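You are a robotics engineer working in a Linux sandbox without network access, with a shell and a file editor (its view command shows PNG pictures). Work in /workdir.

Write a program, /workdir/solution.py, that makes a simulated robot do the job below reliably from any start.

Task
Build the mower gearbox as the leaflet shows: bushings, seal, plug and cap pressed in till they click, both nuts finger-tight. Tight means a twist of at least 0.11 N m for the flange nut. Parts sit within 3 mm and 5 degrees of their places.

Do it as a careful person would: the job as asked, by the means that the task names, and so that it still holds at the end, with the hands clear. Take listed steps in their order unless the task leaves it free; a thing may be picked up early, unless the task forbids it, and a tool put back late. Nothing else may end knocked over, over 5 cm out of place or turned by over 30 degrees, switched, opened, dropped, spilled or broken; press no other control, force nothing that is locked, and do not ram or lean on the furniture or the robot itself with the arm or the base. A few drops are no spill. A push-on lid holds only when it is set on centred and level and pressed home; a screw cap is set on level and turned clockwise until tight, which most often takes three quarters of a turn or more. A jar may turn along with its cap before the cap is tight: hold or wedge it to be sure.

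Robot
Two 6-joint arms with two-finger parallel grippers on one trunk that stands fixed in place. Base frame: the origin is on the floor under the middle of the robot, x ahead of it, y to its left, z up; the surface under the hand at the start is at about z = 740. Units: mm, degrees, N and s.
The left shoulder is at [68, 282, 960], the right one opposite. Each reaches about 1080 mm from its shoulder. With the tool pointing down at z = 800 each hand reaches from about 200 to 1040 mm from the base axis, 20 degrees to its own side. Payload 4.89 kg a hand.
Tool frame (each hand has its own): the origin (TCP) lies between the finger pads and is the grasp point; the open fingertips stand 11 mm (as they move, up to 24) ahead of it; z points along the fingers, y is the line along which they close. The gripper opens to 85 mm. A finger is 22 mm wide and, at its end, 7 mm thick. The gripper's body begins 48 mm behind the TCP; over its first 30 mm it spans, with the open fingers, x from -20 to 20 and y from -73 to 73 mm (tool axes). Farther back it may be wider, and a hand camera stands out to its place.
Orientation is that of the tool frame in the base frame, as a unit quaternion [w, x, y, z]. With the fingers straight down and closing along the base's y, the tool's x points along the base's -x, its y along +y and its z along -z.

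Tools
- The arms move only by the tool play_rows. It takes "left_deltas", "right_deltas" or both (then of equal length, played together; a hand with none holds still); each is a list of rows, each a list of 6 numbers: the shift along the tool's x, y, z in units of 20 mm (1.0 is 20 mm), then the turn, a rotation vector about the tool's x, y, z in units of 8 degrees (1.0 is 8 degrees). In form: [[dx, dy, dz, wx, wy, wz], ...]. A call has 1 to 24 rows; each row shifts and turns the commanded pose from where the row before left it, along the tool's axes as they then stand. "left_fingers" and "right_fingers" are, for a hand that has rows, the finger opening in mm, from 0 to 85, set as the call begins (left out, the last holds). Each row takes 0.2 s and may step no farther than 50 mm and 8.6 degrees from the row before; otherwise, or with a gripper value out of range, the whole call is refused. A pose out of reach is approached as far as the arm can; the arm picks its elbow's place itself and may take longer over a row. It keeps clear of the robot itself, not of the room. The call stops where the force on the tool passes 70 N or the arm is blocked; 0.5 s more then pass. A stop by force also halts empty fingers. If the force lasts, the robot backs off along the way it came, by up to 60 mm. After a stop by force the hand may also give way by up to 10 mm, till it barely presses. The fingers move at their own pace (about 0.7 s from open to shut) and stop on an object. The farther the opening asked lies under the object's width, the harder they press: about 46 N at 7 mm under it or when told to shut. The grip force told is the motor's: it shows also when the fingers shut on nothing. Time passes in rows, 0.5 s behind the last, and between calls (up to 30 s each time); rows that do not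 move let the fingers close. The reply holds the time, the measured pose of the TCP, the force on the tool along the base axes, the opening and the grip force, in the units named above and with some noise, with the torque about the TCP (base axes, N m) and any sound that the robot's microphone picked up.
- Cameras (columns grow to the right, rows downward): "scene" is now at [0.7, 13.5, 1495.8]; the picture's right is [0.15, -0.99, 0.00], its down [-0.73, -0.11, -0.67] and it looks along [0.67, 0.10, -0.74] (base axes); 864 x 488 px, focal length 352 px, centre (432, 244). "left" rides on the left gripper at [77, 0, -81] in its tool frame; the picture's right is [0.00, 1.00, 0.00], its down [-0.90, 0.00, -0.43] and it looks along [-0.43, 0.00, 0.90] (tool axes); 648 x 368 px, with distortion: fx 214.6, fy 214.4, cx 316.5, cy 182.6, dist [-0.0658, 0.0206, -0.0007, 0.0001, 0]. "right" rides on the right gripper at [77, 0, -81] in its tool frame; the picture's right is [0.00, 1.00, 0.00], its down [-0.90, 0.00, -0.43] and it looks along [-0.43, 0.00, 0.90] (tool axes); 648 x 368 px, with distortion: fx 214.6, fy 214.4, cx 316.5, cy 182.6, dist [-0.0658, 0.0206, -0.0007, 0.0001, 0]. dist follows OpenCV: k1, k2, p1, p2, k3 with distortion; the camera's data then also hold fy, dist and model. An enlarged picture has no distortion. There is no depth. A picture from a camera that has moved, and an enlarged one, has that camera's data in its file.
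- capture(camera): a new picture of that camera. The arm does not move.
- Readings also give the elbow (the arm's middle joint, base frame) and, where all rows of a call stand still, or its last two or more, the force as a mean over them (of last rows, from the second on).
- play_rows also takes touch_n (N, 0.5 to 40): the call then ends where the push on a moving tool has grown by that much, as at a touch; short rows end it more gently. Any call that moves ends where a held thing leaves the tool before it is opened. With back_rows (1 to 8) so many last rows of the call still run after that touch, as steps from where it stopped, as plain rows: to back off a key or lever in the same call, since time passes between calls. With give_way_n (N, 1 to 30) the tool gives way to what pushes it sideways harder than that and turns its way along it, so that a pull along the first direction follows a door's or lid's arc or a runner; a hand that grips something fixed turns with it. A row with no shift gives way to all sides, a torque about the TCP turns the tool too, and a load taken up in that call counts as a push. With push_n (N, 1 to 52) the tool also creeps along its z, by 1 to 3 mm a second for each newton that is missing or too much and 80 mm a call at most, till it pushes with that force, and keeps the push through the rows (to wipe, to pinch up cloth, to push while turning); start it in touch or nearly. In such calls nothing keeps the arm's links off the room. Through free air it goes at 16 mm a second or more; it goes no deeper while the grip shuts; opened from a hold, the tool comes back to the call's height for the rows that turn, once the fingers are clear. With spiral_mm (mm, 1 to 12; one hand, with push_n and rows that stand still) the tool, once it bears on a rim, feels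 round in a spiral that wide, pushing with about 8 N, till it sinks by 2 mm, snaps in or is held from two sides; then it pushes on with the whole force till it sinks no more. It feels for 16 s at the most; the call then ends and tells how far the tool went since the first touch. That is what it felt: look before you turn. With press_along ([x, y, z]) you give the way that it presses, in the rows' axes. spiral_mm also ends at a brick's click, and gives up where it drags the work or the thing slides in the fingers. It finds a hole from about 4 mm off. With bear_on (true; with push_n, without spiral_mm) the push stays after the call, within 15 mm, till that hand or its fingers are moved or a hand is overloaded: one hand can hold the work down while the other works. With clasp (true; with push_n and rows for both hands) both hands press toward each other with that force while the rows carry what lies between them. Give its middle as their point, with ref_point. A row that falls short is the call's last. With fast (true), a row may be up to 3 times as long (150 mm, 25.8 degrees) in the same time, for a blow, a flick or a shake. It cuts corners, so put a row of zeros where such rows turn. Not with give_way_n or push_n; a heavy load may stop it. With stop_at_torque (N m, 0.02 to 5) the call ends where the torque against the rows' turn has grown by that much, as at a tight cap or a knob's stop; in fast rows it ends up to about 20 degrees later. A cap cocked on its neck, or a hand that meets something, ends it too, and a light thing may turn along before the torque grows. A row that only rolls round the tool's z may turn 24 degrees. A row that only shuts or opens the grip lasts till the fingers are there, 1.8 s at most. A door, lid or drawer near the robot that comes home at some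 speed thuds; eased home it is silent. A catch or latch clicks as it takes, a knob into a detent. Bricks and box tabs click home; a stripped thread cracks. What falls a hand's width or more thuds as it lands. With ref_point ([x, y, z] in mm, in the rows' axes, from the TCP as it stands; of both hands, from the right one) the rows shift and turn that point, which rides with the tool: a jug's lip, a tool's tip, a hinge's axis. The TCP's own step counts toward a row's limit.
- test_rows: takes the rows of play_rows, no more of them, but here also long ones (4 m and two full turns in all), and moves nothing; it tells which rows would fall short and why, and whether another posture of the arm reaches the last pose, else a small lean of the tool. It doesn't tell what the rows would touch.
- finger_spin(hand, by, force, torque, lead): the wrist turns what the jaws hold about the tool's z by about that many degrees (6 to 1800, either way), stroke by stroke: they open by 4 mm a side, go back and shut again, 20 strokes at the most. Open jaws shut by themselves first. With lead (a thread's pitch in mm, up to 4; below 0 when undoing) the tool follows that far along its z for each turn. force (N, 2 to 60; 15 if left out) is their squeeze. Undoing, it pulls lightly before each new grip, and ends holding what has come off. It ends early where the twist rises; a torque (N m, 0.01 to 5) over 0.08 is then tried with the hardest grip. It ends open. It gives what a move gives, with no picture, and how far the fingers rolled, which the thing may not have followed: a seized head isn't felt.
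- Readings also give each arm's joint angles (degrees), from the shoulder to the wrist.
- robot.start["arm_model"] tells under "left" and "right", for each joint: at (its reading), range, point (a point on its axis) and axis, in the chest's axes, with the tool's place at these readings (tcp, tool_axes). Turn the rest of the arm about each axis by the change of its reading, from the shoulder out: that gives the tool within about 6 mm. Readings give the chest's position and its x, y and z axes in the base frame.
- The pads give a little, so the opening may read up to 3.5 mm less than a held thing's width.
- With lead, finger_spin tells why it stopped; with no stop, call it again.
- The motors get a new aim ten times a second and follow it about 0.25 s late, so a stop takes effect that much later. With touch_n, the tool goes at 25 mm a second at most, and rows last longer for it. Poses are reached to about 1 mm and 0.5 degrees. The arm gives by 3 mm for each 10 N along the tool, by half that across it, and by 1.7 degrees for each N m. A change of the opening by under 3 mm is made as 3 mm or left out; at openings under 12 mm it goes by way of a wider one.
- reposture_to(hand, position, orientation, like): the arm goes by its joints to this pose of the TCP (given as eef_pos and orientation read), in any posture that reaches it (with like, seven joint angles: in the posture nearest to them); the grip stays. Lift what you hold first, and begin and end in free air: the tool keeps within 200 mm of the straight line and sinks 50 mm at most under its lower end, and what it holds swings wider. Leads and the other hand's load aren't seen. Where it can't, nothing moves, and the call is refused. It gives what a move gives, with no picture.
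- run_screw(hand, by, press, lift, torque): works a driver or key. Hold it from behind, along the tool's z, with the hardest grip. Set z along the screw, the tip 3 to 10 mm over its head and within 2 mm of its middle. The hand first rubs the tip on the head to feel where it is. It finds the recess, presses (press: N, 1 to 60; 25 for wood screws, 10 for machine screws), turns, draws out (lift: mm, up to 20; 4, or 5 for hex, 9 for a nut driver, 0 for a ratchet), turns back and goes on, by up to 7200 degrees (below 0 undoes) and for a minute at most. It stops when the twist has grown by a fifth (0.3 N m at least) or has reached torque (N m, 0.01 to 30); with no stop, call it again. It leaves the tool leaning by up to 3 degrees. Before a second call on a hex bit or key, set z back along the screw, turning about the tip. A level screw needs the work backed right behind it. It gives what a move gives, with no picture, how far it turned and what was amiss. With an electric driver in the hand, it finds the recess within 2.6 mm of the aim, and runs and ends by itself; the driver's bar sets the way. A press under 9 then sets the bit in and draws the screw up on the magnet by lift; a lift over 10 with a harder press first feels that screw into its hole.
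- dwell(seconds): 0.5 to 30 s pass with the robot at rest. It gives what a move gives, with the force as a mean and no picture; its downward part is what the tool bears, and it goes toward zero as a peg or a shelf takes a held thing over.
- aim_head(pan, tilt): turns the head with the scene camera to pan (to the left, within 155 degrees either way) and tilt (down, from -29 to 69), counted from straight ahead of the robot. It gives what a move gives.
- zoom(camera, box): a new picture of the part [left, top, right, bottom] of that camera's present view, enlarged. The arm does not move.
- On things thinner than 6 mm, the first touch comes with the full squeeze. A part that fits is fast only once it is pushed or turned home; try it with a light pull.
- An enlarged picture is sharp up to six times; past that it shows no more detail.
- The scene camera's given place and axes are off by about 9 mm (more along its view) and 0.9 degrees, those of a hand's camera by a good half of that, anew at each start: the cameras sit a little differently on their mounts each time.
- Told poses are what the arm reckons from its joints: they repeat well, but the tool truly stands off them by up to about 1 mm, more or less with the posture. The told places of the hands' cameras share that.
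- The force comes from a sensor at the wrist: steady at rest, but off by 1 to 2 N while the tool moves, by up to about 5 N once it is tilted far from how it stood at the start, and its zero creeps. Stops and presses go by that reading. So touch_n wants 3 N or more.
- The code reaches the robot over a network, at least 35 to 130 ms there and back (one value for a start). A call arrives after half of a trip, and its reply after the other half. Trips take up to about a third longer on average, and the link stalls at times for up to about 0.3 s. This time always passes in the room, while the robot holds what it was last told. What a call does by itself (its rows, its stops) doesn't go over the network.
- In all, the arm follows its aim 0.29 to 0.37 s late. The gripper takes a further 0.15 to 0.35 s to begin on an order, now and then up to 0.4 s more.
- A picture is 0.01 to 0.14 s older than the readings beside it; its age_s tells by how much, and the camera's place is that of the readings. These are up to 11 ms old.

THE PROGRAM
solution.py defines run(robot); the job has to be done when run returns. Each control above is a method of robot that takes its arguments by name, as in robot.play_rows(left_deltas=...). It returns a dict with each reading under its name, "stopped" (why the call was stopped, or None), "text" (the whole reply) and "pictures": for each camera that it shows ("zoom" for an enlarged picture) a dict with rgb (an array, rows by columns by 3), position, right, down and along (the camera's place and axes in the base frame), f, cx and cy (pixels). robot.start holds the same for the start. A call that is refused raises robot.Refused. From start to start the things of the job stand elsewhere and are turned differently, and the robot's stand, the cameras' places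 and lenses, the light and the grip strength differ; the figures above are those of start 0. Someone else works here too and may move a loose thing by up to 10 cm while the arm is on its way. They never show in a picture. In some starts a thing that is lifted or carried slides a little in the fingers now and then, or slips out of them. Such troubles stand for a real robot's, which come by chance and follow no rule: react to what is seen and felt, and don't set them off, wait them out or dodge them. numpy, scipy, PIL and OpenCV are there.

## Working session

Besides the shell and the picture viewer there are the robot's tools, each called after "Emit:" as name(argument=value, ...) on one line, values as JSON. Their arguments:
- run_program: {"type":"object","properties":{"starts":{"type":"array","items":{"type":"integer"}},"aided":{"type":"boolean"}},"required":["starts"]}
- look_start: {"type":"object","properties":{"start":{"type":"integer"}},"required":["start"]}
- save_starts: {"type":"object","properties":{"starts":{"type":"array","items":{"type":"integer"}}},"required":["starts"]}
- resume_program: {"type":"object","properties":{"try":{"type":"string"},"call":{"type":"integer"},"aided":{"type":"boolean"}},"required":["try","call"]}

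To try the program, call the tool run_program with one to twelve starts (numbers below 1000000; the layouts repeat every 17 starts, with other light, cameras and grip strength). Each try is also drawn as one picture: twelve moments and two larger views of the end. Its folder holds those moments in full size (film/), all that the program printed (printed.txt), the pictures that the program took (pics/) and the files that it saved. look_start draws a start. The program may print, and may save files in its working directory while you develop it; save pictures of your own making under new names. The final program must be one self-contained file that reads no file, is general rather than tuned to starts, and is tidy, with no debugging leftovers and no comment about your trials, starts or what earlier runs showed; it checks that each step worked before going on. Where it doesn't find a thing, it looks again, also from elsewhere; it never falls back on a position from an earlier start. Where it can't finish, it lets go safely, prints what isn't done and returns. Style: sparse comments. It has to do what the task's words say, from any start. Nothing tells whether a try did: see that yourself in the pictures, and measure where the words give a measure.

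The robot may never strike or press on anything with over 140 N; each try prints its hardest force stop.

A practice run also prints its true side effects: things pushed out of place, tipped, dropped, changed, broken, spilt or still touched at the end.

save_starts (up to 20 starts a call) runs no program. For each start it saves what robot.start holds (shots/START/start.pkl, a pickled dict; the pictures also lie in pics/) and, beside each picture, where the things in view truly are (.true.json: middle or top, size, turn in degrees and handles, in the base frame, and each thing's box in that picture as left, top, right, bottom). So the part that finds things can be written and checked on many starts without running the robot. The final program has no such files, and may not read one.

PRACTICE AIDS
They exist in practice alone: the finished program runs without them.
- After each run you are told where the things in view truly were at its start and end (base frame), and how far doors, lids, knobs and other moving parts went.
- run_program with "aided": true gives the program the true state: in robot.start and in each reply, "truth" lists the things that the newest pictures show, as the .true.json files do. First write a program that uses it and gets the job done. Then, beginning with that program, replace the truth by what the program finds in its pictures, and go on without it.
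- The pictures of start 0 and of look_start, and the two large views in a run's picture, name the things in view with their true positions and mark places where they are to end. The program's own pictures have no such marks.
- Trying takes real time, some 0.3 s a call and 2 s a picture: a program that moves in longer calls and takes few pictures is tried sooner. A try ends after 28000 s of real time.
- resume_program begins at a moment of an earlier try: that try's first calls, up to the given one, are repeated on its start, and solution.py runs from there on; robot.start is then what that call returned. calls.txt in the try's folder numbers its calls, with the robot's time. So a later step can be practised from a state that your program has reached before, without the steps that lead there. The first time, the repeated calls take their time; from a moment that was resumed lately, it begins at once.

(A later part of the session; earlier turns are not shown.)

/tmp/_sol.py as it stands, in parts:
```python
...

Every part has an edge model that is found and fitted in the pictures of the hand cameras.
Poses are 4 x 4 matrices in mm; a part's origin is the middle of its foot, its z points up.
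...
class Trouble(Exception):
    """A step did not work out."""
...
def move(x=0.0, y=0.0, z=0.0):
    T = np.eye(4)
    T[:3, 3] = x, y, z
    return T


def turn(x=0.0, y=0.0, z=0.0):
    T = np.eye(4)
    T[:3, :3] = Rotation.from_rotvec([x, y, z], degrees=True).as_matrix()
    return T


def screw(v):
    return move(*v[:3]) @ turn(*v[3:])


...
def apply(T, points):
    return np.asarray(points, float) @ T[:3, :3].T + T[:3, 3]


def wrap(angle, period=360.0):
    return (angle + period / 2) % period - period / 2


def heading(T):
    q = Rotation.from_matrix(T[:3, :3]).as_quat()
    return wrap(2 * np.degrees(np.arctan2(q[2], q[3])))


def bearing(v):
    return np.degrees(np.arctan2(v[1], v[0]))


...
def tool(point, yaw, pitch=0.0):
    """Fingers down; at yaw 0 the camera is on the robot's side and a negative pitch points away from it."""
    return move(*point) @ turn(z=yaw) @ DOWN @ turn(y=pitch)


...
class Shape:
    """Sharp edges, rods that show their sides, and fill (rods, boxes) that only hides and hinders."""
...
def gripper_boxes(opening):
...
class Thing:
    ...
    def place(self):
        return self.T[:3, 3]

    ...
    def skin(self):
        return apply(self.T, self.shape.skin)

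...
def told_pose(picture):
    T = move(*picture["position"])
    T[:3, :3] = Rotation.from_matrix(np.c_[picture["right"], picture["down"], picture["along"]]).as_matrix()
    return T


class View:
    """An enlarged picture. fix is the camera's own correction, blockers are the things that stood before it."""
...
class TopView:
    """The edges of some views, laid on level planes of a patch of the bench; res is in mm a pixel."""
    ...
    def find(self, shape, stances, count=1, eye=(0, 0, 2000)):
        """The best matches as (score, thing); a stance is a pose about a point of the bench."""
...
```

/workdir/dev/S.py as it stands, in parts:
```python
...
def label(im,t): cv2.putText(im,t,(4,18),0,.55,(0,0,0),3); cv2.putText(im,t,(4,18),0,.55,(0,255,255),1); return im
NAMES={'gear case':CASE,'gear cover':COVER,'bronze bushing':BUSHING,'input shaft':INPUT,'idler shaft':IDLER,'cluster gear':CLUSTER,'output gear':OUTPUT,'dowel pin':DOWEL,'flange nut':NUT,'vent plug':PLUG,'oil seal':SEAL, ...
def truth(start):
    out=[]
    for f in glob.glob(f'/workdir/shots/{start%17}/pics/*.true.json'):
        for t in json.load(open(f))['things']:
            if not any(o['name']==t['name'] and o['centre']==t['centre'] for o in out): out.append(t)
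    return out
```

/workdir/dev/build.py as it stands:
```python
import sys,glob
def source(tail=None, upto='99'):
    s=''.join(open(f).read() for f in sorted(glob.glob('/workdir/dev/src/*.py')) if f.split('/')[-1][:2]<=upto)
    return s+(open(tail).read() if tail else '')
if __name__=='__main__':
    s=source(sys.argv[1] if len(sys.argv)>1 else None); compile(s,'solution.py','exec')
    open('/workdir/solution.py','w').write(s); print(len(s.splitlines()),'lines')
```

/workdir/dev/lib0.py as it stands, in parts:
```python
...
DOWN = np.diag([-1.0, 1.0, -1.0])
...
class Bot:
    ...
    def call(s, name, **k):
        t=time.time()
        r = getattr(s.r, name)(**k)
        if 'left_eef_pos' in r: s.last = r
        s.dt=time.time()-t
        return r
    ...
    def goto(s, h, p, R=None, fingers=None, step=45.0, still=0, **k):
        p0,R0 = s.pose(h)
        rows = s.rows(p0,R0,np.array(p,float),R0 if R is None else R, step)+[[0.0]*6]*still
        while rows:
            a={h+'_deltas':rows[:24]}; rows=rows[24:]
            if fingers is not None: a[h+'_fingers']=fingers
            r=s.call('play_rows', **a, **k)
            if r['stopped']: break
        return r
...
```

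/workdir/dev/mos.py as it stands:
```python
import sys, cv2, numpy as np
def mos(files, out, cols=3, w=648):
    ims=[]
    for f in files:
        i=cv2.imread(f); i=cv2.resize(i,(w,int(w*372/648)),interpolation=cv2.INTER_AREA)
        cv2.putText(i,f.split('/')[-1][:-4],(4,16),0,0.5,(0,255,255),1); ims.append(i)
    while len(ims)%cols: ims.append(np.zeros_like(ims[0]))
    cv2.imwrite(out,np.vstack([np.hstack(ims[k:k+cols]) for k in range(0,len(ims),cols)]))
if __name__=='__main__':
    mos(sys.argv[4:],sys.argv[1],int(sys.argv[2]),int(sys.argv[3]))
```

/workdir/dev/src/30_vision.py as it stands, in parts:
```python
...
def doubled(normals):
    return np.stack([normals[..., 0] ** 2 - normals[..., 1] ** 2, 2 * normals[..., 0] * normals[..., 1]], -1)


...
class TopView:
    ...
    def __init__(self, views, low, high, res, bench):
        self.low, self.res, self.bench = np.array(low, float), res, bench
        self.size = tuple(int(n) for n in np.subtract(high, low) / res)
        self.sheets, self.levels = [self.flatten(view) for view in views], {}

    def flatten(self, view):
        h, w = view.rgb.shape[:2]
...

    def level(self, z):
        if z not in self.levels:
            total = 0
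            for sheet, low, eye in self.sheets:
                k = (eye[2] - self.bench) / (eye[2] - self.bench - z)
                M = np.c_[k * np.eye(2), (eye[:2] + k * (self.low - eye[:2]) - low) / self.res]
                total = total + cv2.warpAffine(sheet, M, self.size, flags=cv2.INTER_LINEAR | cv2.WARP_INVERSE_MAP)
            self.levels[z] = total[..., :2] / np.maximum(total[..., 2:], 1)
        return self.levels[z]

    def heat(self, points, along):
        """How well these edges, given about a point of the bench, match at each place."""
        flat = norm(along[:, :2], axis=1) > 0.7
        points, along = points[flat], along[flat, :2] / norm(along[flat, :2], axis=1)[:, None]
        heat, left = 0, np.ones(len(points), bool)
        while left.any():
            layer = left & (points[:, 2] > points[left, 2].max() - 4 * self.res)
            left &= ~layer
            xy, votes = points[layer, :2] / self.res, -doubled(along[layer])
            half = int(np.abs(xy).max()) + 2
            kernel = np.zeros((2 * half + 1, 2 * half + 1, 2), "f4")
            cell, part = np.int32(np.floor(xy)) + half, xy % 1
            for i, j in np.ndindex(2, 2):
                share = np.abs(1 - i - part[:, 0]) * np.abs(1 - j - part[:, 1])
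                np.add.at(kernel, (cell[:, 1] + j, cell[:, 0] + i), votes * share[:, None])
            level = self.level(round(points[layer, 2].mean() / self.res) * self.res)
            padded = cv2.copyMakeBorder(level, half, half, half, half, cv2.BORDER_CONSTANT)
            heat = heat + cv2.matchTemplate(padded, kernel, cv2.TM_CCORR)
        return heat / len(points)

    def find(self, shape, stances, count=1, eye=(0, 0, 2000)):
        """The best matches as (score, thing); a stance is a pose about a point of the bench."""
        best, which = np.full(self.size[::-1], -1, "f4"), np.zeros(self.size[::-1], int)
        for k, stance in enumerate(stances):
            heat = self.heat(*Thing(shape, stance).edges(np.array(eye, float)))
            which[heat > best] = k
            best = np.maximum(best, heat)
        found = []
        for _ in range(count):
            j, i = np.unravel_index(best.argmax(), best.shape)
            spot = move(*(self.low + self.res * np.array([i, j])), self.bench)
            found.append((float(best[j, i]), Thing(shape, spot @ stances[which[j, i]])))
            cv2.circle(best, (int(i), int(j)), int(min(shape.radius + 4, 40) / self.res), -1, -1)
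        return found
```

View /tmp/a.png

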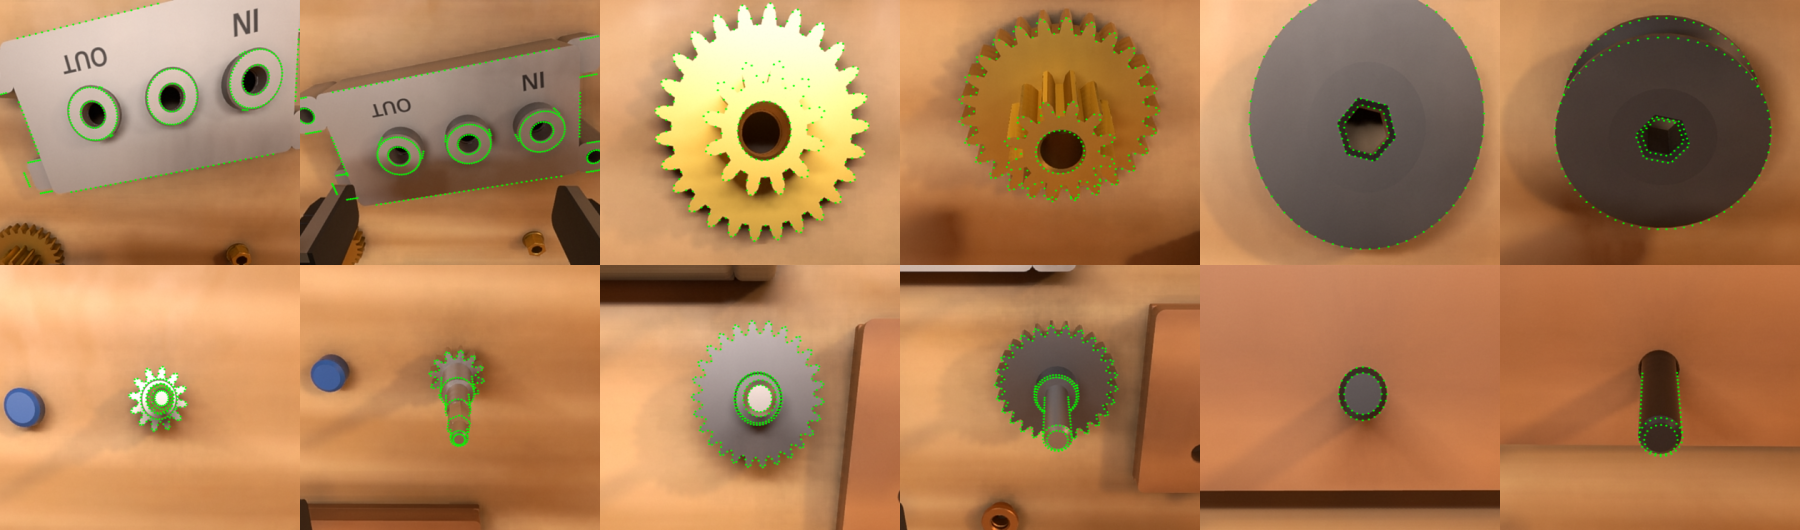

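```bash
cd /workdir; cat > /tmp/t2.py <<'EOF'
exec(open('/workdir/dev/S.py').read())
s=pickle.load(open('shots/3/start.pkl','rb'))
print(s.keys()); print(s['arm_model']); print({k:v for k,v in s['pictures']['left'].items() if k!='rgb'})
for i in range(17):
    s=pickle.load(open(f'shots/{i}/start.pkl','rb')); print(i,s['left_eef_pos'],s['left_orientation'],s['right_eef_pos'],s['right_orientation'],s['chest position'],s['pictures']['left']['f'],s['pictures']['left']['cx'],s['pictures']['right']['cy'])
im=np.full((3*420,6*330,3),255,'u1')
for i in range(17):
    ox,oy=(i%6)*330,(i//6)*420
    def P(p): return (int(ox+165-(p[1]-80)*.28),int(oy+400-(p[0]-300)*.42*.667))
    cv2.putText(im,str(i),(ox+5,oy+150),0,.7,(0,0,0),2)
    for sy,c in ((420,(200,200,255)),(-420,(200,255,200))):
        pts=np.array([P((60+890*np.cos(a),sy+890*np.sin(a))) for a in np.radians(np.arange(-90,90,2))]); pts=pts[(pts[:,0]>ox)&(pts[:,0]<ox+330)&(pts[:,1]<oy+400)]; cv2.polylines(im,[pts],False,c,1)
    cv2.rectangle(im,P((300,660)),P((1150,-500)),(180,180,180),1)
    for t in truth(i):
        if t['name'] not in NAMES: print(t['name']); continue
        sh=NAMES[t['name']]; T=move(*t['centre'][:2],740)@turn(z=t.get('yaw',0)); pts=np.array([P(p) for p in Thing(sh,T).skin()])
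        col={'gear case':(0,0,0),'gear cover':(150,150,150),'idler shaft':(0,0,255),'input shaft':(255,0,255),'output gear':(255,0,0)}.get(t['name'],(0,130,200))
        cv2.fillConvexPoly(im,cv2.convexHull(pts),col)
im=np.vstack([im[k*420+130:k*420+410] for k in range(3)]); cv2.imwrite('/tmp/a.png',im)
EOF
python3 /tmp/t2.py
```

```text
dict_keys(['stopped', 'text', 'time', 'left_eef_pos', 'left_orientation', 'left_ft_force', 'left_moment', 'left_gripper_width', 'left_grip_force', 'left_joint angles', 'left_elbow', 'right_eef_pos', 'right_orientation', 'right_ft_force', 'right_moment', 'right_gripper_width', 'right_grip_force', 'right_joint angles', 'right_elbow', 'chest position', 'chest axes', 'head pan, tilt', 'pictures', 'arm_model'])
{'left': {'at': [3.89, -5.35, 0.0, 102.91, 97.6, 90.03, 3.84], 'range': [[-170.0, 170.0], [-95.0, 112.0], [0.0, 0.0], [2.0, 164.0], [-66.0, 273.0], [-170.0, 170.0], [-175.0, 175.0]], 'point': [[60.0, 420.0, 0.0], [50.7, 282.3, 0.0], [50.7, 282.3, 0.0], [20.0, 415.7, 423.1], [407.7, 389.4, 371.6], [399.1, 262.7, 371.6], [498.9, 255.9, 271.7]], 'axis': [[0.0, 0.0, -1.0], [0.0678, 0.9977, 0.0], [0.0, 0.0, 0.0], [0.0678, 0.9977, 0.0], [-0.0678, -0.9977, 0.0], [0.9977, -0.0678, 0.0009], [-0.0009, -0.0005, 1.0]], 'slides': [False, False, False, False, False, False, False], 'tcp': [499.1, 256.0, 129.7], 'tool_axes': [[-1.0, 0.0008, -0.0009], [0.0008, 1.0, 0.0005], [0.0009, 0.0005, -1.0]]}, 'right': {'at': [14.48, 18.73, 0.0, 81.63, 100.36, 90.01, 14.48], 'range': [[-170.0, 170.0], [-95.0, 112.0], [0.0, 0.0], [2.0, 164.0], [-66.0, 273.0], [-170.0, 170.0], [-175.0, 175.0]], 'point': [[60.0, -420.0, 0.0], [25.5, -286.4, 0.0], [25.5, -286.4, 0.0], [190.4, -379.1, 402.5], [563.7, -282.7, 332.1], [532.0, -159.7, 332.1], [628.8, -134.8, 232.1]], 'axis':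 [[0.0, 0.0, 1.0], [-0.25, 0.9682, 0.0], [0.0, 0.0, 0.0], [-0.25, 0.9682, 0.0], [0.25, -0.9682, 0.0], [-0.9682, -0.25, -0.0002], [0.0002, 0.0, -1.0]], 'slides': [False, False, False, False, False, False, False], 'tcp': [628.9, -134.8, 90.0], 'tool_axes': [[-1.0, 0.0001, -0.0002], [0.0001, 1.0, 0.0], [0.0002, 0.0, -1.0]]}}
{'position': array([ 420.6,  256.3, 1171.5]), 'right': array([ 0.,  1., -0.]), 'down': array([0.9 , 0.  , 0.43]), 'along': array([ 0.43, -0.  , -0.9 ]), 'f': 214.6, 'cx': 316.5, 'cy': 182.6, 'fy': 214.4, 'dist': array([-0.07,  0.02, -0.  ,  0.  ,  0.  ]), 'model': 'radial', 'age_s': 0.021}
0 [517.5, 313.4, 1013.0] [0.0, 0.0, 1.0, 0.0] [558.1, -49.9, 1023.7] [0.0, 0.0, 1.0, 0.0] [0.1, -0.0, 960.0] 214.6 316.5 182.6
1 [543.1, 415.8, 995.3] [0.0, -0.001, 1.0, 0.0] [550.6, -105.9, 1078.3] [0.001, 0.0, 1.0, 0.0] [0.1, 0.1, 960.0] 214.6 316.5 182.6
2 [578.7, 243.0, 1061.4] [0.0, 0.001, 1.0, -0.001] [554.2, -255.6, 1026.9] [0.0, 0.0, 1.0, 0.0] [0.0, -0.0, 959.8] 214.6 316.5 182.6
3 [499.1, 256.0, 1089.8] [0.001, 0.001, 1.0, 0.0] [628.8, -135.1, 1050.1] [0.0, 0.0, 1.0, 0.0] [0.2, 0.0, 960.0] 214.6 316.5 182.6
4 [702.4, 291.1, 1019.9] [0.0, 0.0, 1.0, 0.0] [686.7, -390.9, 1027.1] [0.0, 0.0, 1.0, -0.001] [0.1, 0.1, 960.1] 214.6 316.5 182.6
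5 [542.3, 285.6, 1095.2] [0.0, 0.0, 1.0, 0.0] [666.6, -272.2, 1071.2] [0.0, 0.0, 1.0, 0.0] [0.0, 0.2, 960.0] 214.6 316.5 182.6
6 [483.5, 441.5, 1014.4] [0.0, 0.0, 1.0, 0.0] [559.4, -28.7, 1082.4] [0.0, 0.0, 1.0, 0.001] [0.1, 0.1, 959.9] 214.6 316.5 182.6
7 [604.2, 412.6, 1093.9] [-0.001, 0.001, 1.0, 0.0] [538.6, -154.8, 1016.7] [0.0, 0.0, 1.0, 0.0] [0.1, 0.0, 959.9] 214.6 316.5 182.6
8 [538.1, 439.0, 1021.3] [0.0, 0.0, 1.0, 0.0] [549.6, -109.1, 1052.8] [0.0, 0.0, 1.0, 0.001] [0.1, 0.1, 959.9] 214.6 316.5 182.6
9 [563.5, 198.5, 1084.9] [0.0, 0.001, 1.0, -0.001] [585.5, -310.1, 1094.3] [0.0, 0.0, 1.0, 0.0] [0.1, -0.1, 959.9] 214.6 316.5 182.6
10 [538.6, 155.8, 1044.9] [0.001, -0.001, 1.0, 0.0] [573.7, -240.4, 1087.9] [0.0, 0.0, 1.0, 0.0] [-0.0, -0.0, 960.0] 214.6 316.5 182.6
11 [703.3, 303.6, 991.6] [0.0, 0.0, 1.0, 0.0] [509.1, -235.3, 1096.8] [0.001, 0.001, 1.0, 0.0] [0.1, -0.1, 960.0] 214.6 316.5 182.6
12 [567.0, 279.0, 1066.3] [0.001, 0.0, 1.0, 0.0] [653.2, -219.0, 1054.7] [0.0, 0.0, 1.0, 0.0] [-0.1, 0.0, 959.9] 214.6 316.5 182.6
13 [630.3, 413.5, 990.4] [0.0, 0.0, 1.0, 0.0] [548.7, -115.4, 1075.4] [0.001, 0.001, 1.0, 0.001] [-0.1, 0.2, 959.9] 214.6 316.5 182.6
14 [565.8, 207.9, 999.7] [0.0, 0.0, 1.0, 0.0] [531.8, -177.3, 995.4] [0.0, 0.0, 1.0, 0.0] [0.1, 0.0, 960.0] 214.6 316.5 182.6
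15 [609.2, 208.3, 996.9] [0.0, 0.001, 1.0, 0.0] [582.1, -312.1, 1090.1] [-0.001, 0.0, 1.0, 0.0] [-0.1, -0.0, 960.1] 214.6 316.5 182.6
16 [509.2, 234.6, 1054.3] [0.0, 0.0, 1.0, 0.0] [530.7, -179.1, 989.2] [0.0, 0.0, 1.0, 0.0] [0.1, 0.1, 959.8] 214.6 316.5 182.6
```

View /tmp/a.png

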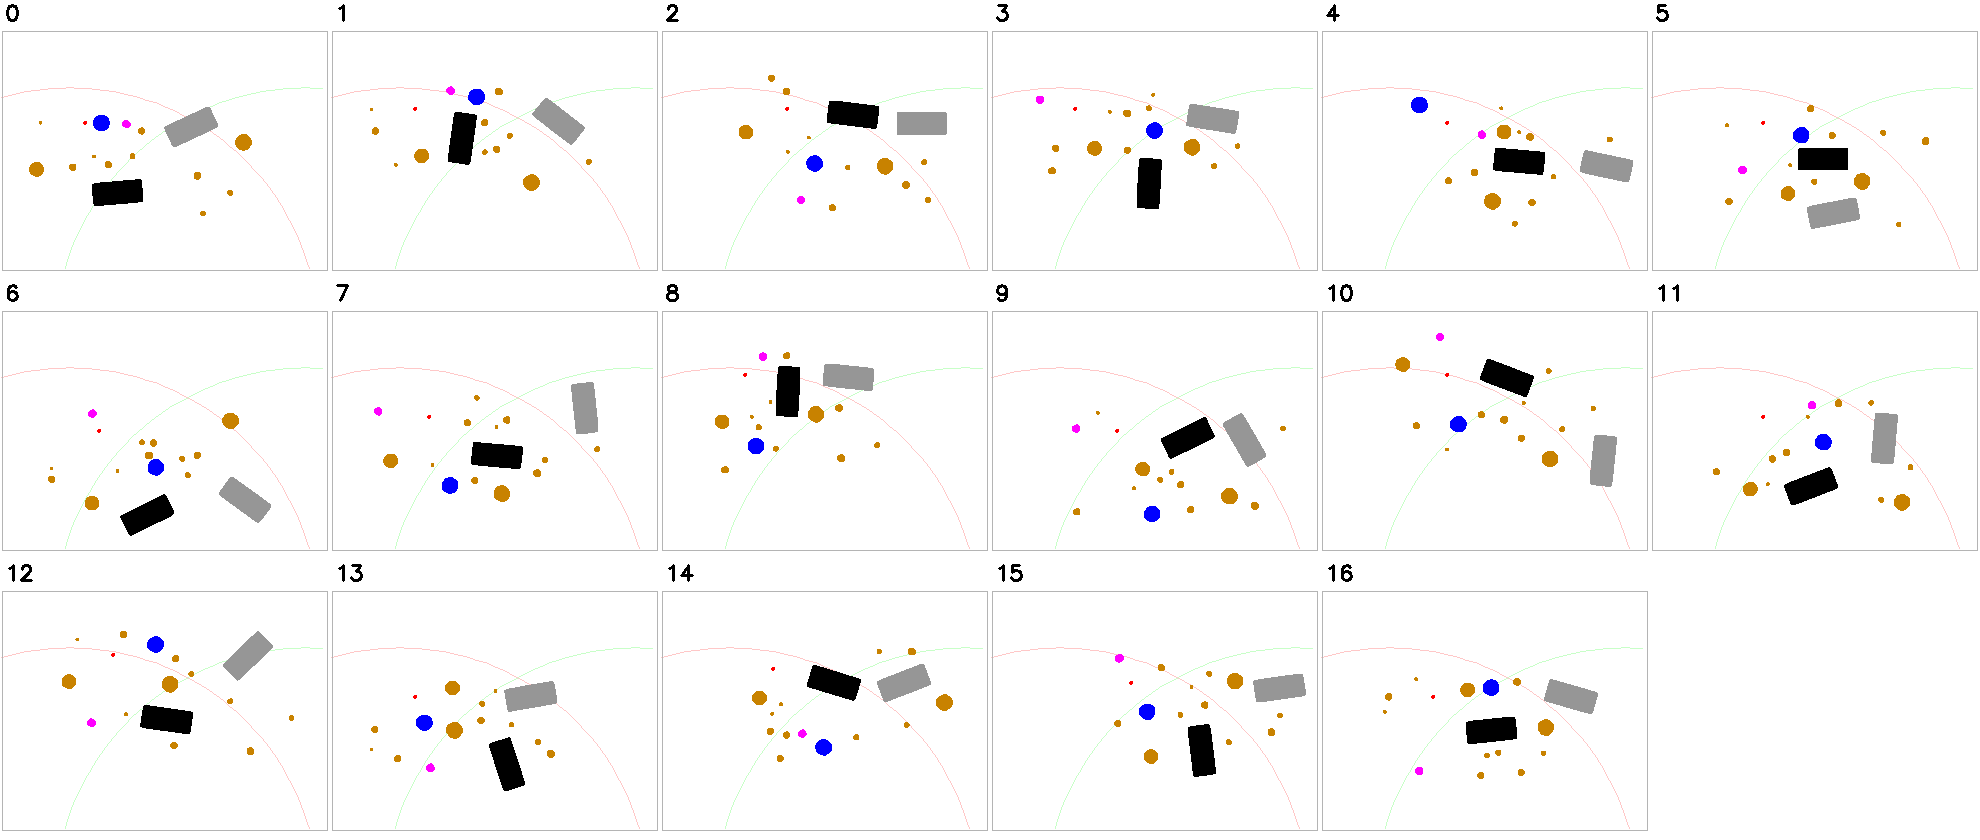

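```bash
cd /workdir/dev/src
cat > 40_hand.py <<'EOF'

# ---------------------------------------------------------------- arms

STILL = [0.0] * 6


class Rig:
    """The robot and its latest readings."""

    def __init__(self, robot):
        self.robot, self.reply = robot, robot.start
        self.hands = [Hand(self, "left", 1), Hand(self, "right", -1)]

    def call(self, control, **arguments):
        try:
            reply = getattr(self.robot, control)(**arguments)
        except self.robot.Refused as refusal:
            raise Trouble(f"{control} was refused: {refusal}")
        if "left_eef_pos" in reply:
            self.reply = reply
        return reply

    def play(self, rows, fingers=None, **options):
        """Plays the rows of one or both hands; tells why they were stopped, if they were."""
        count = max(map(len, rows.values()))
        for first in range(0, count, 24):
            arguments = dict(options)
            for hand, own in rows.items():
                arguments[f"{hand.name}_deltas"] = (own + [STILL] * (count - len(own)))[first:first + 24]
                if fingers is not None:
                    arguments[f"{hand.name}_fingers"] = float(np.clip(fingers, 0, 85))
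            stopped = self.call("play_rows", **arguments)["stopped"]
            if stopped:
                return stopped
        return None

    def go(self, paths, fingers=None):
        """Moves hands through free air; a path is a list of poses, each perhaps with its mm a row."""
        stopped = self.play({hand: hand.rows(path) for hand, path in paths.items()}, fingers)
        astray = [hand.name for hand in paths if hand.settle() > 12]
        if stopped or astray:
            raise Trouble(f"a move ended early: {stopped or astray}")


class Hand:
    def __init__(self, rig, name, side):
        self.rig, self.name, self.side = rig, name, side
        start = rig.robot.start
        self.lens = start["pictures"][name]
        self.mount = inv(self.pose) @ told_pose(self.lens)
        self.shoulder = np.add(start["chest position"], start["arm_model"][name]["point"][0])
        self.aim, self.fix = self.pose, np.eye(4)
        self.load, self.hold = None, None

    def read(self, key):
        return self.rig.reply[f"{self.name}_{key}"]

    @property
    def pose(self):
        T = move(*self.read("eef_pos"))
        T[:3, :3] = Rotation.from_quat(np.roll(self.read("orientation"), -1)).as_matrix()
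        return T

    @property
    def opening(self):
        return self.read("gripper_width")

    @property
    def force(self):
        return np.array(self.rig.reply.get(f"{self.name}_mean force", self.read("ft_force")), float)

    def plane(self, T):
        """The direction in which the arm stretches out to reach this pose, and its wrist's place."""
        wrist = apply(T, [0, 0, -242]) - self.shoulder
        return bearing(wrist) + self.side * np.degrees(np.arcsin(127 / max(norm(wrist[:2]), 128))), wrist

    def roll(self, T):
        return wrap(heading(T @ DOWN) - self.plane(T)[0])

    def reaches(self, T, spare=0.0):
        angle, wrist = self.plane(T)
        across = turn(z=angle)[:3, 1]
        link = np.cross(T[:3, 2], across)
        joint = wrist - 100 * link / norm(link)
        stretch = norm(joint - across * (joint @ across))
        return 250 < stretch < 797 - spare and abs(self.roll(T)) < 163 and norm(link) > 0.5

    def rows(self, path):
        """Rows along the path from the present aim; the wrist turns the way that avoids its stop."""
        rows = []
        for leg in path:
            if leg is None:
                rows.append(STILL)
                continue
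            goal, step = leg if isinstance(leg, tuple) else (leg, 45.0)
            start = self.aim
            yaws = [self.roll(T) + self.plane(T)[0] for T in (start, goal)]
            tilts = [gap(turn(z=yaw) @ DOWN, T)[3:] for yaw, T in zip(yaws, (start, goal))]
            shift, swing = goal[:3, 3] - start[:3, 3], np.hypot(yaws[1] - yaws[0], norm(tilts[1] - tilts[0]))
            count = int(max(1, np.ceil(norm(shift) / step), np.ceil(swing / min(7.6, step))))
            for t in np.arange(1, count + 1) / count:
                T = tool(start[:3, 3] + t * shift, yaws[0] + t * (yaws[1] - yaws[0]))
                T = T @ turn(*(tilts[0] + t * (tilts[1] - tilts[0])))
                rows.append((gap(self.aim, T) / [20, 20, 20, 8, 8, 8]).tolist())
                self.aim = T
        return rows

    def settle(self):
        """Brings the reckoned aim nearer to the measured pose and tells how far they were apart."""
        off = gap(self.aim, self.pose)
        self.aim = self.aim @ screw(off * np.repeat([1 if norm(off[:3]) > 1 else 0.35, 1 if norm(off[3:]) > 0.5 else 0.35], 3))
        return norm(off[:3]) + norm(off[3:])

    def go(self, *path, fingers=None):
        self.rig.go({self: path}, fingers)

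    def body(self):
        return Thing(Shape("gripper", [], boxes=gripper_boxes(self.opening)[3:]), self.pose)

    def lookout(self, point, yaw, distance, pitch=0.0, slant=0.0):
        """A pose whose camera sees the point from that far, slant degrees off the fingers' direction.

        It leans toward the shoulder as far as the reach demands.
        """
        ray = turn(y=-slant)[:3, 2] * distance
        T = tool((0, 0, 0), yaw, pitch) @ move(*-(self.mount @ self.fix)[:3, 3] - ray)
        axis = turn(z=bearing(point - self.shoulder))[:3, 1]
        for tilt in range(0, 50, 4):
            leant = move(*point) @ turn(*-tilt * axis) @ T
            if self.reaches(leant):
                return leant
        return None

    def zoom(self, box):
        picture = self.rig.call("zoom", camera=self.name, box=[float(b) for b in box])["pictures"]["zoom"]
        return View(picture, self.fix, [self.body()])

    def snap(self, points, margin=4.0):
        """An enlarged picture of these points and a margin (mm) round them."""
        q = apply(inv(self.pose @ self.mount @ self.fix), np.reshape(points, (-1, 3)))
        lens, xy = self.lens, q[:, :2] / np.maximum(q[:, 2:], 20)
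        r2 = np.minimum((xy ** 2).sum(1, keepdims=True), 3)
        uv = lens["f"] * xy * (1 + lens["dist"][0] * r2 + lens["dist"][1] * r2 ** 2) + (lens["cx"], lens["cy"])
        size = np.array(lens["rgb"].shape[1::-1])
        need = np.ptp(uv, axis=0) + 2 * margin * lens["f"] / np.median(q[:, 2])
        half = size / 2 * np.clip((need / size).max(), 1 / 6, 1)
        middle = np.clip((uv.min(0) + uv.max(0)) / 2, half, size - half)
        return self.zoom([*middle - half, *middle + half])

EOF
cat > /workdir/dev/tail_survey.py <<'EOF'

import pickle, time
def raw(v): return dict(rgb=v.rgb, position=v.told[:3,3], right=v.told[:3,0], down=v.told[:3,1], along=v.told[:3,2], f=v.K[0,0], cx=v.K[0,2], cy=v.K[1,2], tcp=v.blockers[0].T)
def run(robot):
    rig = Rig(robot); out = {}
    bench = 740
    rig.go({h: [tool((560, 70 + 260 * h.side, 1110), 0)] for h in rig.hands})
    wide = [h.snap([(x, 70 + 260 * h.side + y, bench) for x in (380, 1000) for y in (-360, 360)]) for h in rig.hands]
    out['wide'] = [raw(v) for v in wide]
    t = time.time(); big = {}
    tops = [TopView([v], (350, -480), (1150, 620), 2.5, bench) for v in wide]
    for sh in (CASE, COVER):
        c = []
        for top, v in zip(tops, wide):
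            (s, th), = top.find(sh, [turn(z=a) for a in range(0, 360, 4)])
            q = fit(th, [v], [6, 6, 6, .5, .5, 4], (5, 4, 3)); c.append((s, q, th))
        print(sh.name, [(round(s, 2), round(q, 2), th.place.round(), round(heading(th.T))) for s, q, th in c], time.time() - t)
        big[sh] = max(c, key=lambda x: x[0])[2]
    for h in rig.hands:
        o = rig.hands[h.side > 0]
        th = min(big.values(), key=lambda t: norm(t.place[:2] - h.shoulder[:2])); vs = []
        base = h.plane(tool(th.place, 0))[0]
        for k, (yaw, dist, pitch, slant) in enumerate(((-110, 270, 0, 12), (0, 250, 0, 0), (0, 300, -20, 22), (110, 270, 0, 12), (110, 250, 15, 5))):
            T = h.lookout(th.middle, base + yaw, dist, pitch, slant)
            if T is None: print('no view', k); continue
            paths = {h: [T]}
            if k == 0: o.go(tool((430, o.side * 480, 1080), 0))
            rig.go(paths); vs.append(h.snap(th.skin(), 12))
        out[h.name + '_cal'] = (th.shape.name, th.T, [raw(v) for v in vs])
    rig.go({h: [tool((430, h.side * 480, 1000), 0)] for h in rig.hands})
    tiles = {h.name: [] for h in rig.hands}
    for col, dy in enumerate((130, -130)):
        for x in (450, 620, 790, 960)[::1 - 2 * col]:
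            pts = {h: np.array([x, 70 + 260 * h.side + dy, bench + 0.]) for h in rig.hands}
            rig.go({h: [h.lookout(p, 0, 310, 0, 10)] for h, p in pts.items()})
            for h, p in pts.items():
                tiles[h.name].append(raw(h.snap([p + (a, b, 0) for a in (-115, 115) for b in (-170, 170)], 0)))
    out['tiles'] = tiles
    pickle.dump(out, open('survey.pkl', 'wb'))
    print(rig.reply['time'])
EOF
cd /workdir; python3 dev/build.py dev/tail_survey.py
```

```text
657 lines
```

Emit:
run_program(starts=[10,8])

```text
start 10: the program ran to its end; ended at 75 s after 50 calls; force stops 0; side effects: none; picture: runs/008_start10/film.png
truly, at the start (base frame, mm): gear case middle [914.0, 2.0, 775.0], turned -111.0 degrees; input shaft middle [1060.0, 240.0, 786.0], turned -44.0 degrees; idler shaft middle [925.0, 215.0, 773.0], turned -90.0 degrees; cluster gear middle [625.0, -152.0, 756.0], turned -123.0 degrees; output gear middle [749.0, 175.0, 784.0], turned -32.0 degrees; dowel pin middle [825.0, -58.0, 750.0], turned 78.0 degrees; dowel pin middle [659.0, 215.0, 750.0], turned -67.0 degrees; gear cover middle [619.0, -342.0, 762.0], turned 174.0 degrees; drive pulley middle [962.0, 374.0, 747.0], turned -163.0 degrees; bronze bushing middle [699.0, -50.0, 746.0], turned 139.0 degrees; bronze bushing middle [783.0, 93.0, 746.0], turned 3.0 degrees; bronze bushing middle [743.0, 326.0, 746.0], turned 144.0 degrees; flange nut middle [731.0, -196.0, 746.0], turned 81.0 degrees; flange nut middle [939.0, -148.0, 746.0], turned -36.0 degrees; oil seal middle [765.0, 11.0, 744.0], turned 110.0 degrees; vent plug middle [805.0, -307.0, 749.0], turned -53.0 degrees
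truly, at the end (base frame, mm): gear case middle [914.0, 2.0, 775.0], turned -111.0 degrees; input shaft middle [1060.0, 240.0, 786.0], turned -44.0 degrees; idler shaft middle [925.0, 215.0, 773.0], turned -90.0 degrees; cluster gear middle [625.0, -152.0, 756.0], turned -123.0 degrees; output gear middle [749.0, 175.0, 784.0], turned -32.0 degrees; dowel pin middle [659.0, 215.0, 750.0], turned -67.0 degrees; gear cover middle [619.0, -342.0, 762.0], turned 174.0 degrees; drive pulley middle [962.0, 374.0, 747.0], turned -163.0 degrees; bronze bushing middle [699.0, -50.0, 746.0], turned 139.0 degrees; bronze bushing middle [783.0, 93.0, 746.0], turned 3.0 degrees; bronze bushing middle [743.0, 326.0, 746.0], turned 144.0 degrees; flange nut middle [731.0, -196.0, 746.0], turned 81.0 degrees; flange nut middle [939.0, -148.0, 746.0], turned -36.0 degrees; oil seal middle [765.0, 11.0, 744.0], turned 110.0 degrees; vent plug middle [805.0, -307.0, 749.0], turned -53.0 degrees; push cap middle [820.0, 138.0, 746.0], turned 110.0 degrees
case [(0.18, 0.28, array([811., 227., 741.]), -90), (0.28, 0.78, array([918.,   5., 740.]), -111)] 7.916432857513428
cover [(0.25, 0.36, array([754.,  87., 740.]), 75), (0.55, 0.85, array([ 620., -339.,  737.]), 174)] 15.690284252166748
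75.3

start 8: the program crashed; ended at 45 s after 18 calls; force stops 0; side effects: none; picture: runs/008_start8/film.png
truly, at the start (base frame, mm): gear case middle [865.0, 212.0, 775.0], turned -3.0 degrees; input shaft middle [990.0, 301.0, 786.0], turned 70.0 degrees; idler shaft middle [925.0, 365.0, 773.0], turned -90.0 degrees; cluster gear middle [784.0, 112.0, 756.0], turned -63.0 degrees; output gear middle [671.0, 326.0, 784.0], turned -137.0 degrees; dowel pin middle [828.0, 275.0, 750.0], turned -83.0 degrees; dowel pin middle [775.0, 341.0, 750.0], turned -102.0 degrees; gear cover middle [917.0, -4.0, 762.0], turned -96.0 degrees; drive pulley middle [758.0, 447.0, 747.0], turned -140.0 degrees; bronze bushing middle [807.0, 30.0, 746.0], turned -25.0 degrees; bronze bushing middle [586.0, 437.0, 746.0], turned -74.0 degrees; bronze bushing middle [993.0, 216.0, 746.0], turned 43.0 degrees; flange nut middle [662.0, 256.0, 746.0], turned -133.0 degrees; flange nut middle [674.0, -106.0, 746.0], turned 90.0 degrees; oil seal middle [628.0, 22.0, 744.0], turned 7.0 degrees; push cap middle [738.0, 317.0, 746.0], turned 21.0 degrees
truly, at the end (base frame, mm): gear case middle [865.0, 212.0, 775.0], turned -3.0 degrees; input shaft middle [990.0, 301.0, 786.0], turned 70.0 degrees; idler shaft middle [925.0, 365.0, 773.0], turned -90.0 degrees; cluster gear middle [784.0, 112.0, 756.0], turned -63.0 degrees; output gear middle [671.0, 326.0, 784.0], turned -137.0 degrees; dowel pin middle [828.0, 275.0, 750.0], turned -83.0 degrees; dowel pin middle [775.0, 341.0, 750.0], turned -102.0 degrees; gear cover middle [917.0, -4.0, 762.0], turned -96.0 degrees; drive pulley middle [758.0, 447.0, 747.0], turned -140.0 degrees; bronze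 bushing middle [807.0, 30.0, 746.0], turned -25.0 degrees; bronze bushing middle [586.0, 437.0, 746.0], turned -74.0 degrees; bronze bushing middle [993.0, 216.0, 746.0], turned 43.0 degrees; flange nut middle [662.0, 256.0, 746.0], turned -133.0 degrees; flange nut middle [674.0, -106.0, 746.0], turned 90.0 degrees; oil seal middle [628.0, 22.0, 744.0], turned 7.0 degrees; vent plug middle [857.0, 140.0, 749.0], turned -32.0 degrees
case [(0.55, 0.81, array([864., 207., 740.]), -2), (0.44, 0.85, array([867., 206., 742.]), -3)] 8.102832794189453
cover [(0.32, 0.37, array([839., 211., 734.]), -5), (0.36, 0.43, array([826., 177., 740.]), 173)] 15.952074766159058
Traceback (most recent call last):
  File "solution.py", line 645, in run
    rig.go(paths); vs.append(h.snap(th.skin(), 12))
    ~~~~~~^^^^^^^
  File "solution.py", line 510, in go
    raise Trouble(f"a move ended early: {stopped or astray}")
<run_path>.Trouble: a move ended early: ['right']
```

```bash
cd /workdir; tail -n 6 runs/008_start8/calls.txt | cut -c1-400; python3 dev/mos.py /tmp/a.png 4 480 runs/008_start8/pics/00[23]_zoom.png $(ls runs/008_start10/pics/*zoom.png | head -14)
```

```text
13 35.1 s play_rows
14 35.2 s zoom
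15 38.8 s play_rows
16 43.0 s play_rows
17 43.1 s zoom
18 45.1 s play_rows
```

View /tmp/a.png

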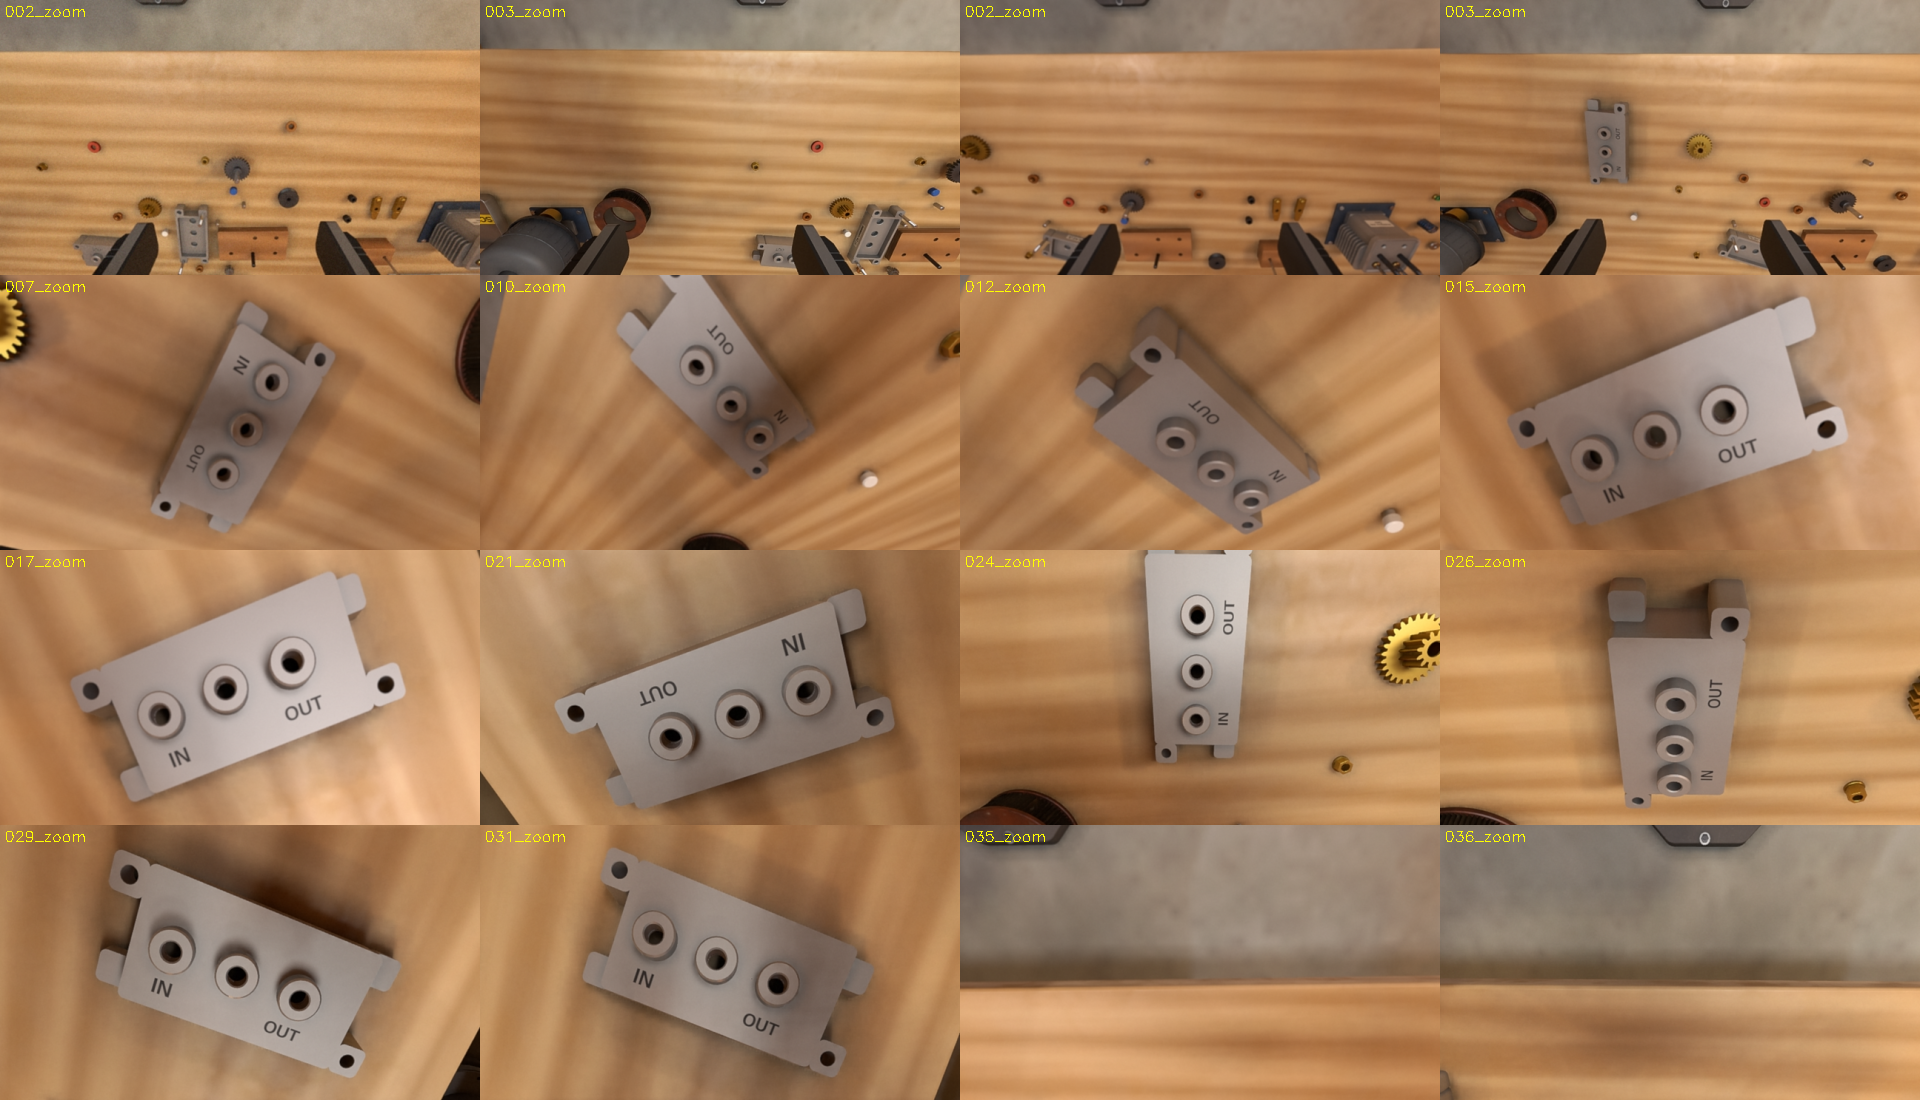

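```bash
cd /workdir; python3 - <<'EOF'
import re
p='dev/src/40_hand.py'; s=open(p).read()
a=s.index('    def reaches(self'); b=s.index('    def rows(self')
s=s[:a]+'''    def stretch(self, T):
        """The distance that upper arm and forearm, 817 mm together, have to span."""
        angle, wrist = self.plane(T)
        across = turn(z=angle)[:3, 1]
        link = np.cross(T[:3, 2], across)
        joint = wrist - 100 * link / norm(link)
        return norm(joint - across * (joint @ across)) if norm(link) > 0.5 else 1000.0

    def reaches(self, T, spare=0.0):
        return 250 < self.stretch(T) < 797 - spare and abs(self.roll(T)) < 163

'''+s[b:]
s=s.replace('''                rows.append((gap(self.aim, T) / [20, 20, 20, 8, 8, 8]).tolist())
                self.aim = T
''','''                T = move(*turn(z=self.plane(T)[0])[:3, 0] * -np.clip(self.stretch(T) - 802, 0, 60)) @ T
                for left in range(int(norm(T[:3, 3] - self.aim[:3, 3]) / 49) + 1, 0, -1):
                    row = gap(self.aim, T) / left
                    rows.append((row / [20, 20, 20, 8, 8, 8]).tolist())
                    self.aim = self.aim @ screw(row)
''')
open(p,'w').write(s)
p='dev/src/30_vision.py'; s=open(p).read()
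s=s.replace('''        self.sheets, self.levels = [self.flatten(view) for view in views], {}
''','''        self.sheets, self.levels = [self.flatten(view) for view in views], {}
        self.grid = tuple(cv2.getOptimalDFTSize(n + int(40 / res)) for n in self.size[::-1])
''')
s=s.replace('''    def level(self, z):
        if z''','''    def level(self, z):
        """The spectrum of the edges at this height over the bench."""
        if z''')
s=s.replace('''            self.levels[z] = total[..., :2] / np.maximum(total[..., 2:], 1)
''','''            field = np.zeros((*self.grid, 2), "f4")
            field[:self.size[1], :self.size[0]] = total[..., :2] / np.maximum(total[..., 2:], 1)
            self.levels[z] = cv2.dft(field)
''')
a=s.index('        heat, left = 0'); b=s.index('    def find(self')
s=s[:a]+'''        total, left = np.zeros((*self.grid, 2), "f4"), np.ones(len(points), bool)
        while left.any():
            layer = left & (points[:, 2] > points[left, 2].max() - 3 * self.res)
            left &= ~layer
            if layer.sum() < 0.08 * len(points):
                continue
            xy, votes = points[layer, :2] / self.res, -doubled(along[layer])
            kernel, cell, part = np.zeros_like(total), np.int32(np.floor(xy)), xy % 1
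            for i, j in np.ndindex(2, 2):
                share = np.abs(1 - i - part[:, 0]) * np.abs(1 - j - part[:, 1])
                np.add.at(kernel, (cell[:, 1] + j, cell[:, 0] + i), votes * share[:, None])
            level = self.level(round(points[layer, 2].mean() / self.res) * self.res)
            total += cv2.mulSpectrums(level, cv2.dft(kernel), 0, conjB=True)
        return cv2.idft(total, flags=cv2.DFT_SCALE)[:self.size[1], :self.size[0], 0] / max(len(points), 1)

'''+s[b:]
open(p,'w').write(s)
p='dev/tail_survey.py'; s=open(p).read()
a=s.index("    rig.go({h: [tool((560"); b=s.index("    for h in rig.hands:\n        o =")
s=s[:a]+'''    rig.go({h: [tool((400, h.side * 520, 1010), 0)] for h in rig.hands})
    robot.aim_head(pan=4, tilt=44)
    out['scene'] = [robot.zoom(camera='scene', box=b)['pictures']['zoom'] for b in ([180, 90, 684, 375],)]
    tiles = {h.name: [] for h in rig.hands}; V = []
    for col, dy in enumerate((130, -130)):
        for x in (470, 640, 810, 980)[::1 - 2 * col]:
            pts = {h: np.array([x, 70 + 260 * h.side + dy, bench + 0.]) for h in rig.hands}
            rig.go({h: [h.lookout(p, 0, 310, 0, 10)] for h, p in pts.items()})
            for h, p in pts.items():
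                V.append(h.snap([p + (a, b, 0) for a in (-120, 120) for b in (-170, 170)], 0)); tiles[h.name].append(raw(V[-1]))
    out['tiles'] = tiles
    pickle.dump(out, open('survey.pkl', 'wb'))
    t = time.process_time(); big = {}
    top = TopView(V, (350, -480), (1150, 620), 3, bench)
    for sh in (CASE, COVER):
        (s, th), = top.find(sh, [turn(z=a) for a in range(0, 360, 4)])
        print(sh.name, round(s, 2), th.place.round(), round(heading(th.T)), round(time.process_time() - t, 1))
        big[sh] = th
'''+s[b:]
a=s.index("    rig.go({h: [tool((430, h.side * 480, 1000)"); 
s=s[:a]+"    pickle.dump(out, open('survey.pkl', 'wb'))\n"
open(p,'w').write(s)
EOF
python3 /tmp/t1.py | cut -c1-90; python3 dev/build.py dev/tail_survey.py
```

```text
5 gear cover 159 heat 0.60 sup 0.91 [ 1.01  1.08 -0.25] yaw -78.8 -89.8 [(0.82, array([-0.
5 cluster gear 63 heat 0.58 sup 0.89 [ 0.95  0.86 -0.01] yaw 107.6 -0.4 [(0.81, array([-0.
5 drive pulley 21 heat 0.63 sup 0.97 [ 1.03  1.16 -0.08] yaw 17.9 -0.1 [(0.94, array([-0.4
5 input shaft 20 heat 0.55 sup 0.86 [0.95 1.21 0.01] yaw -8.0 0.0 [(0.7, array([-0.1 ,  0.
5 output gear 5 heat 0.65 sup 0.94 [ 1.    0.95 -0.02] yaw 5.2 0.3 [(0.74, array([-0.32,  
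5 idler shaft 1 heat 0.57 sup 0.99 [1.   0.82 6.  ] yaw 0.0 0.0 [(0.88, array([-0.6 , -0.2
7 bronze bushing 1 heat 0.61 sup 0.97 [1.04 1.51 0.01] yaw -0.0 85.0 [(0.84, array([ 0.21,
7 flange nut 13 heat 0.48 sup 0.92 [-0.01  1.33  0.01] yaw 27.2 -0.8 [(0.85, array([-0.18,
7 oil seal 1 heat 0.54 sup 0.98 [0.31 1.54 0.05] yaw 0.0 16.0 [(0.92, array([-0.37,  0.12]
7 vent plug 1 heat 0.46 sup 0.85 [ 0.68  1.09 -0.06] yaw 0.0 -127.0 [(0.88, array([ 0.  , 
7 dowel pin 1 heat 0.57 sup 0.94 [ 0.76  0.82 -0.  ] yaw 0.0 -123.0 [(0.81, array([-0.14, 
7 push cap 1 heat 0.47 sup 0.97 [ 0.77  0.75 -0.08] yaw 0.0 -90.0 [(0.85, array([ 0.37, -0
662 lines
```

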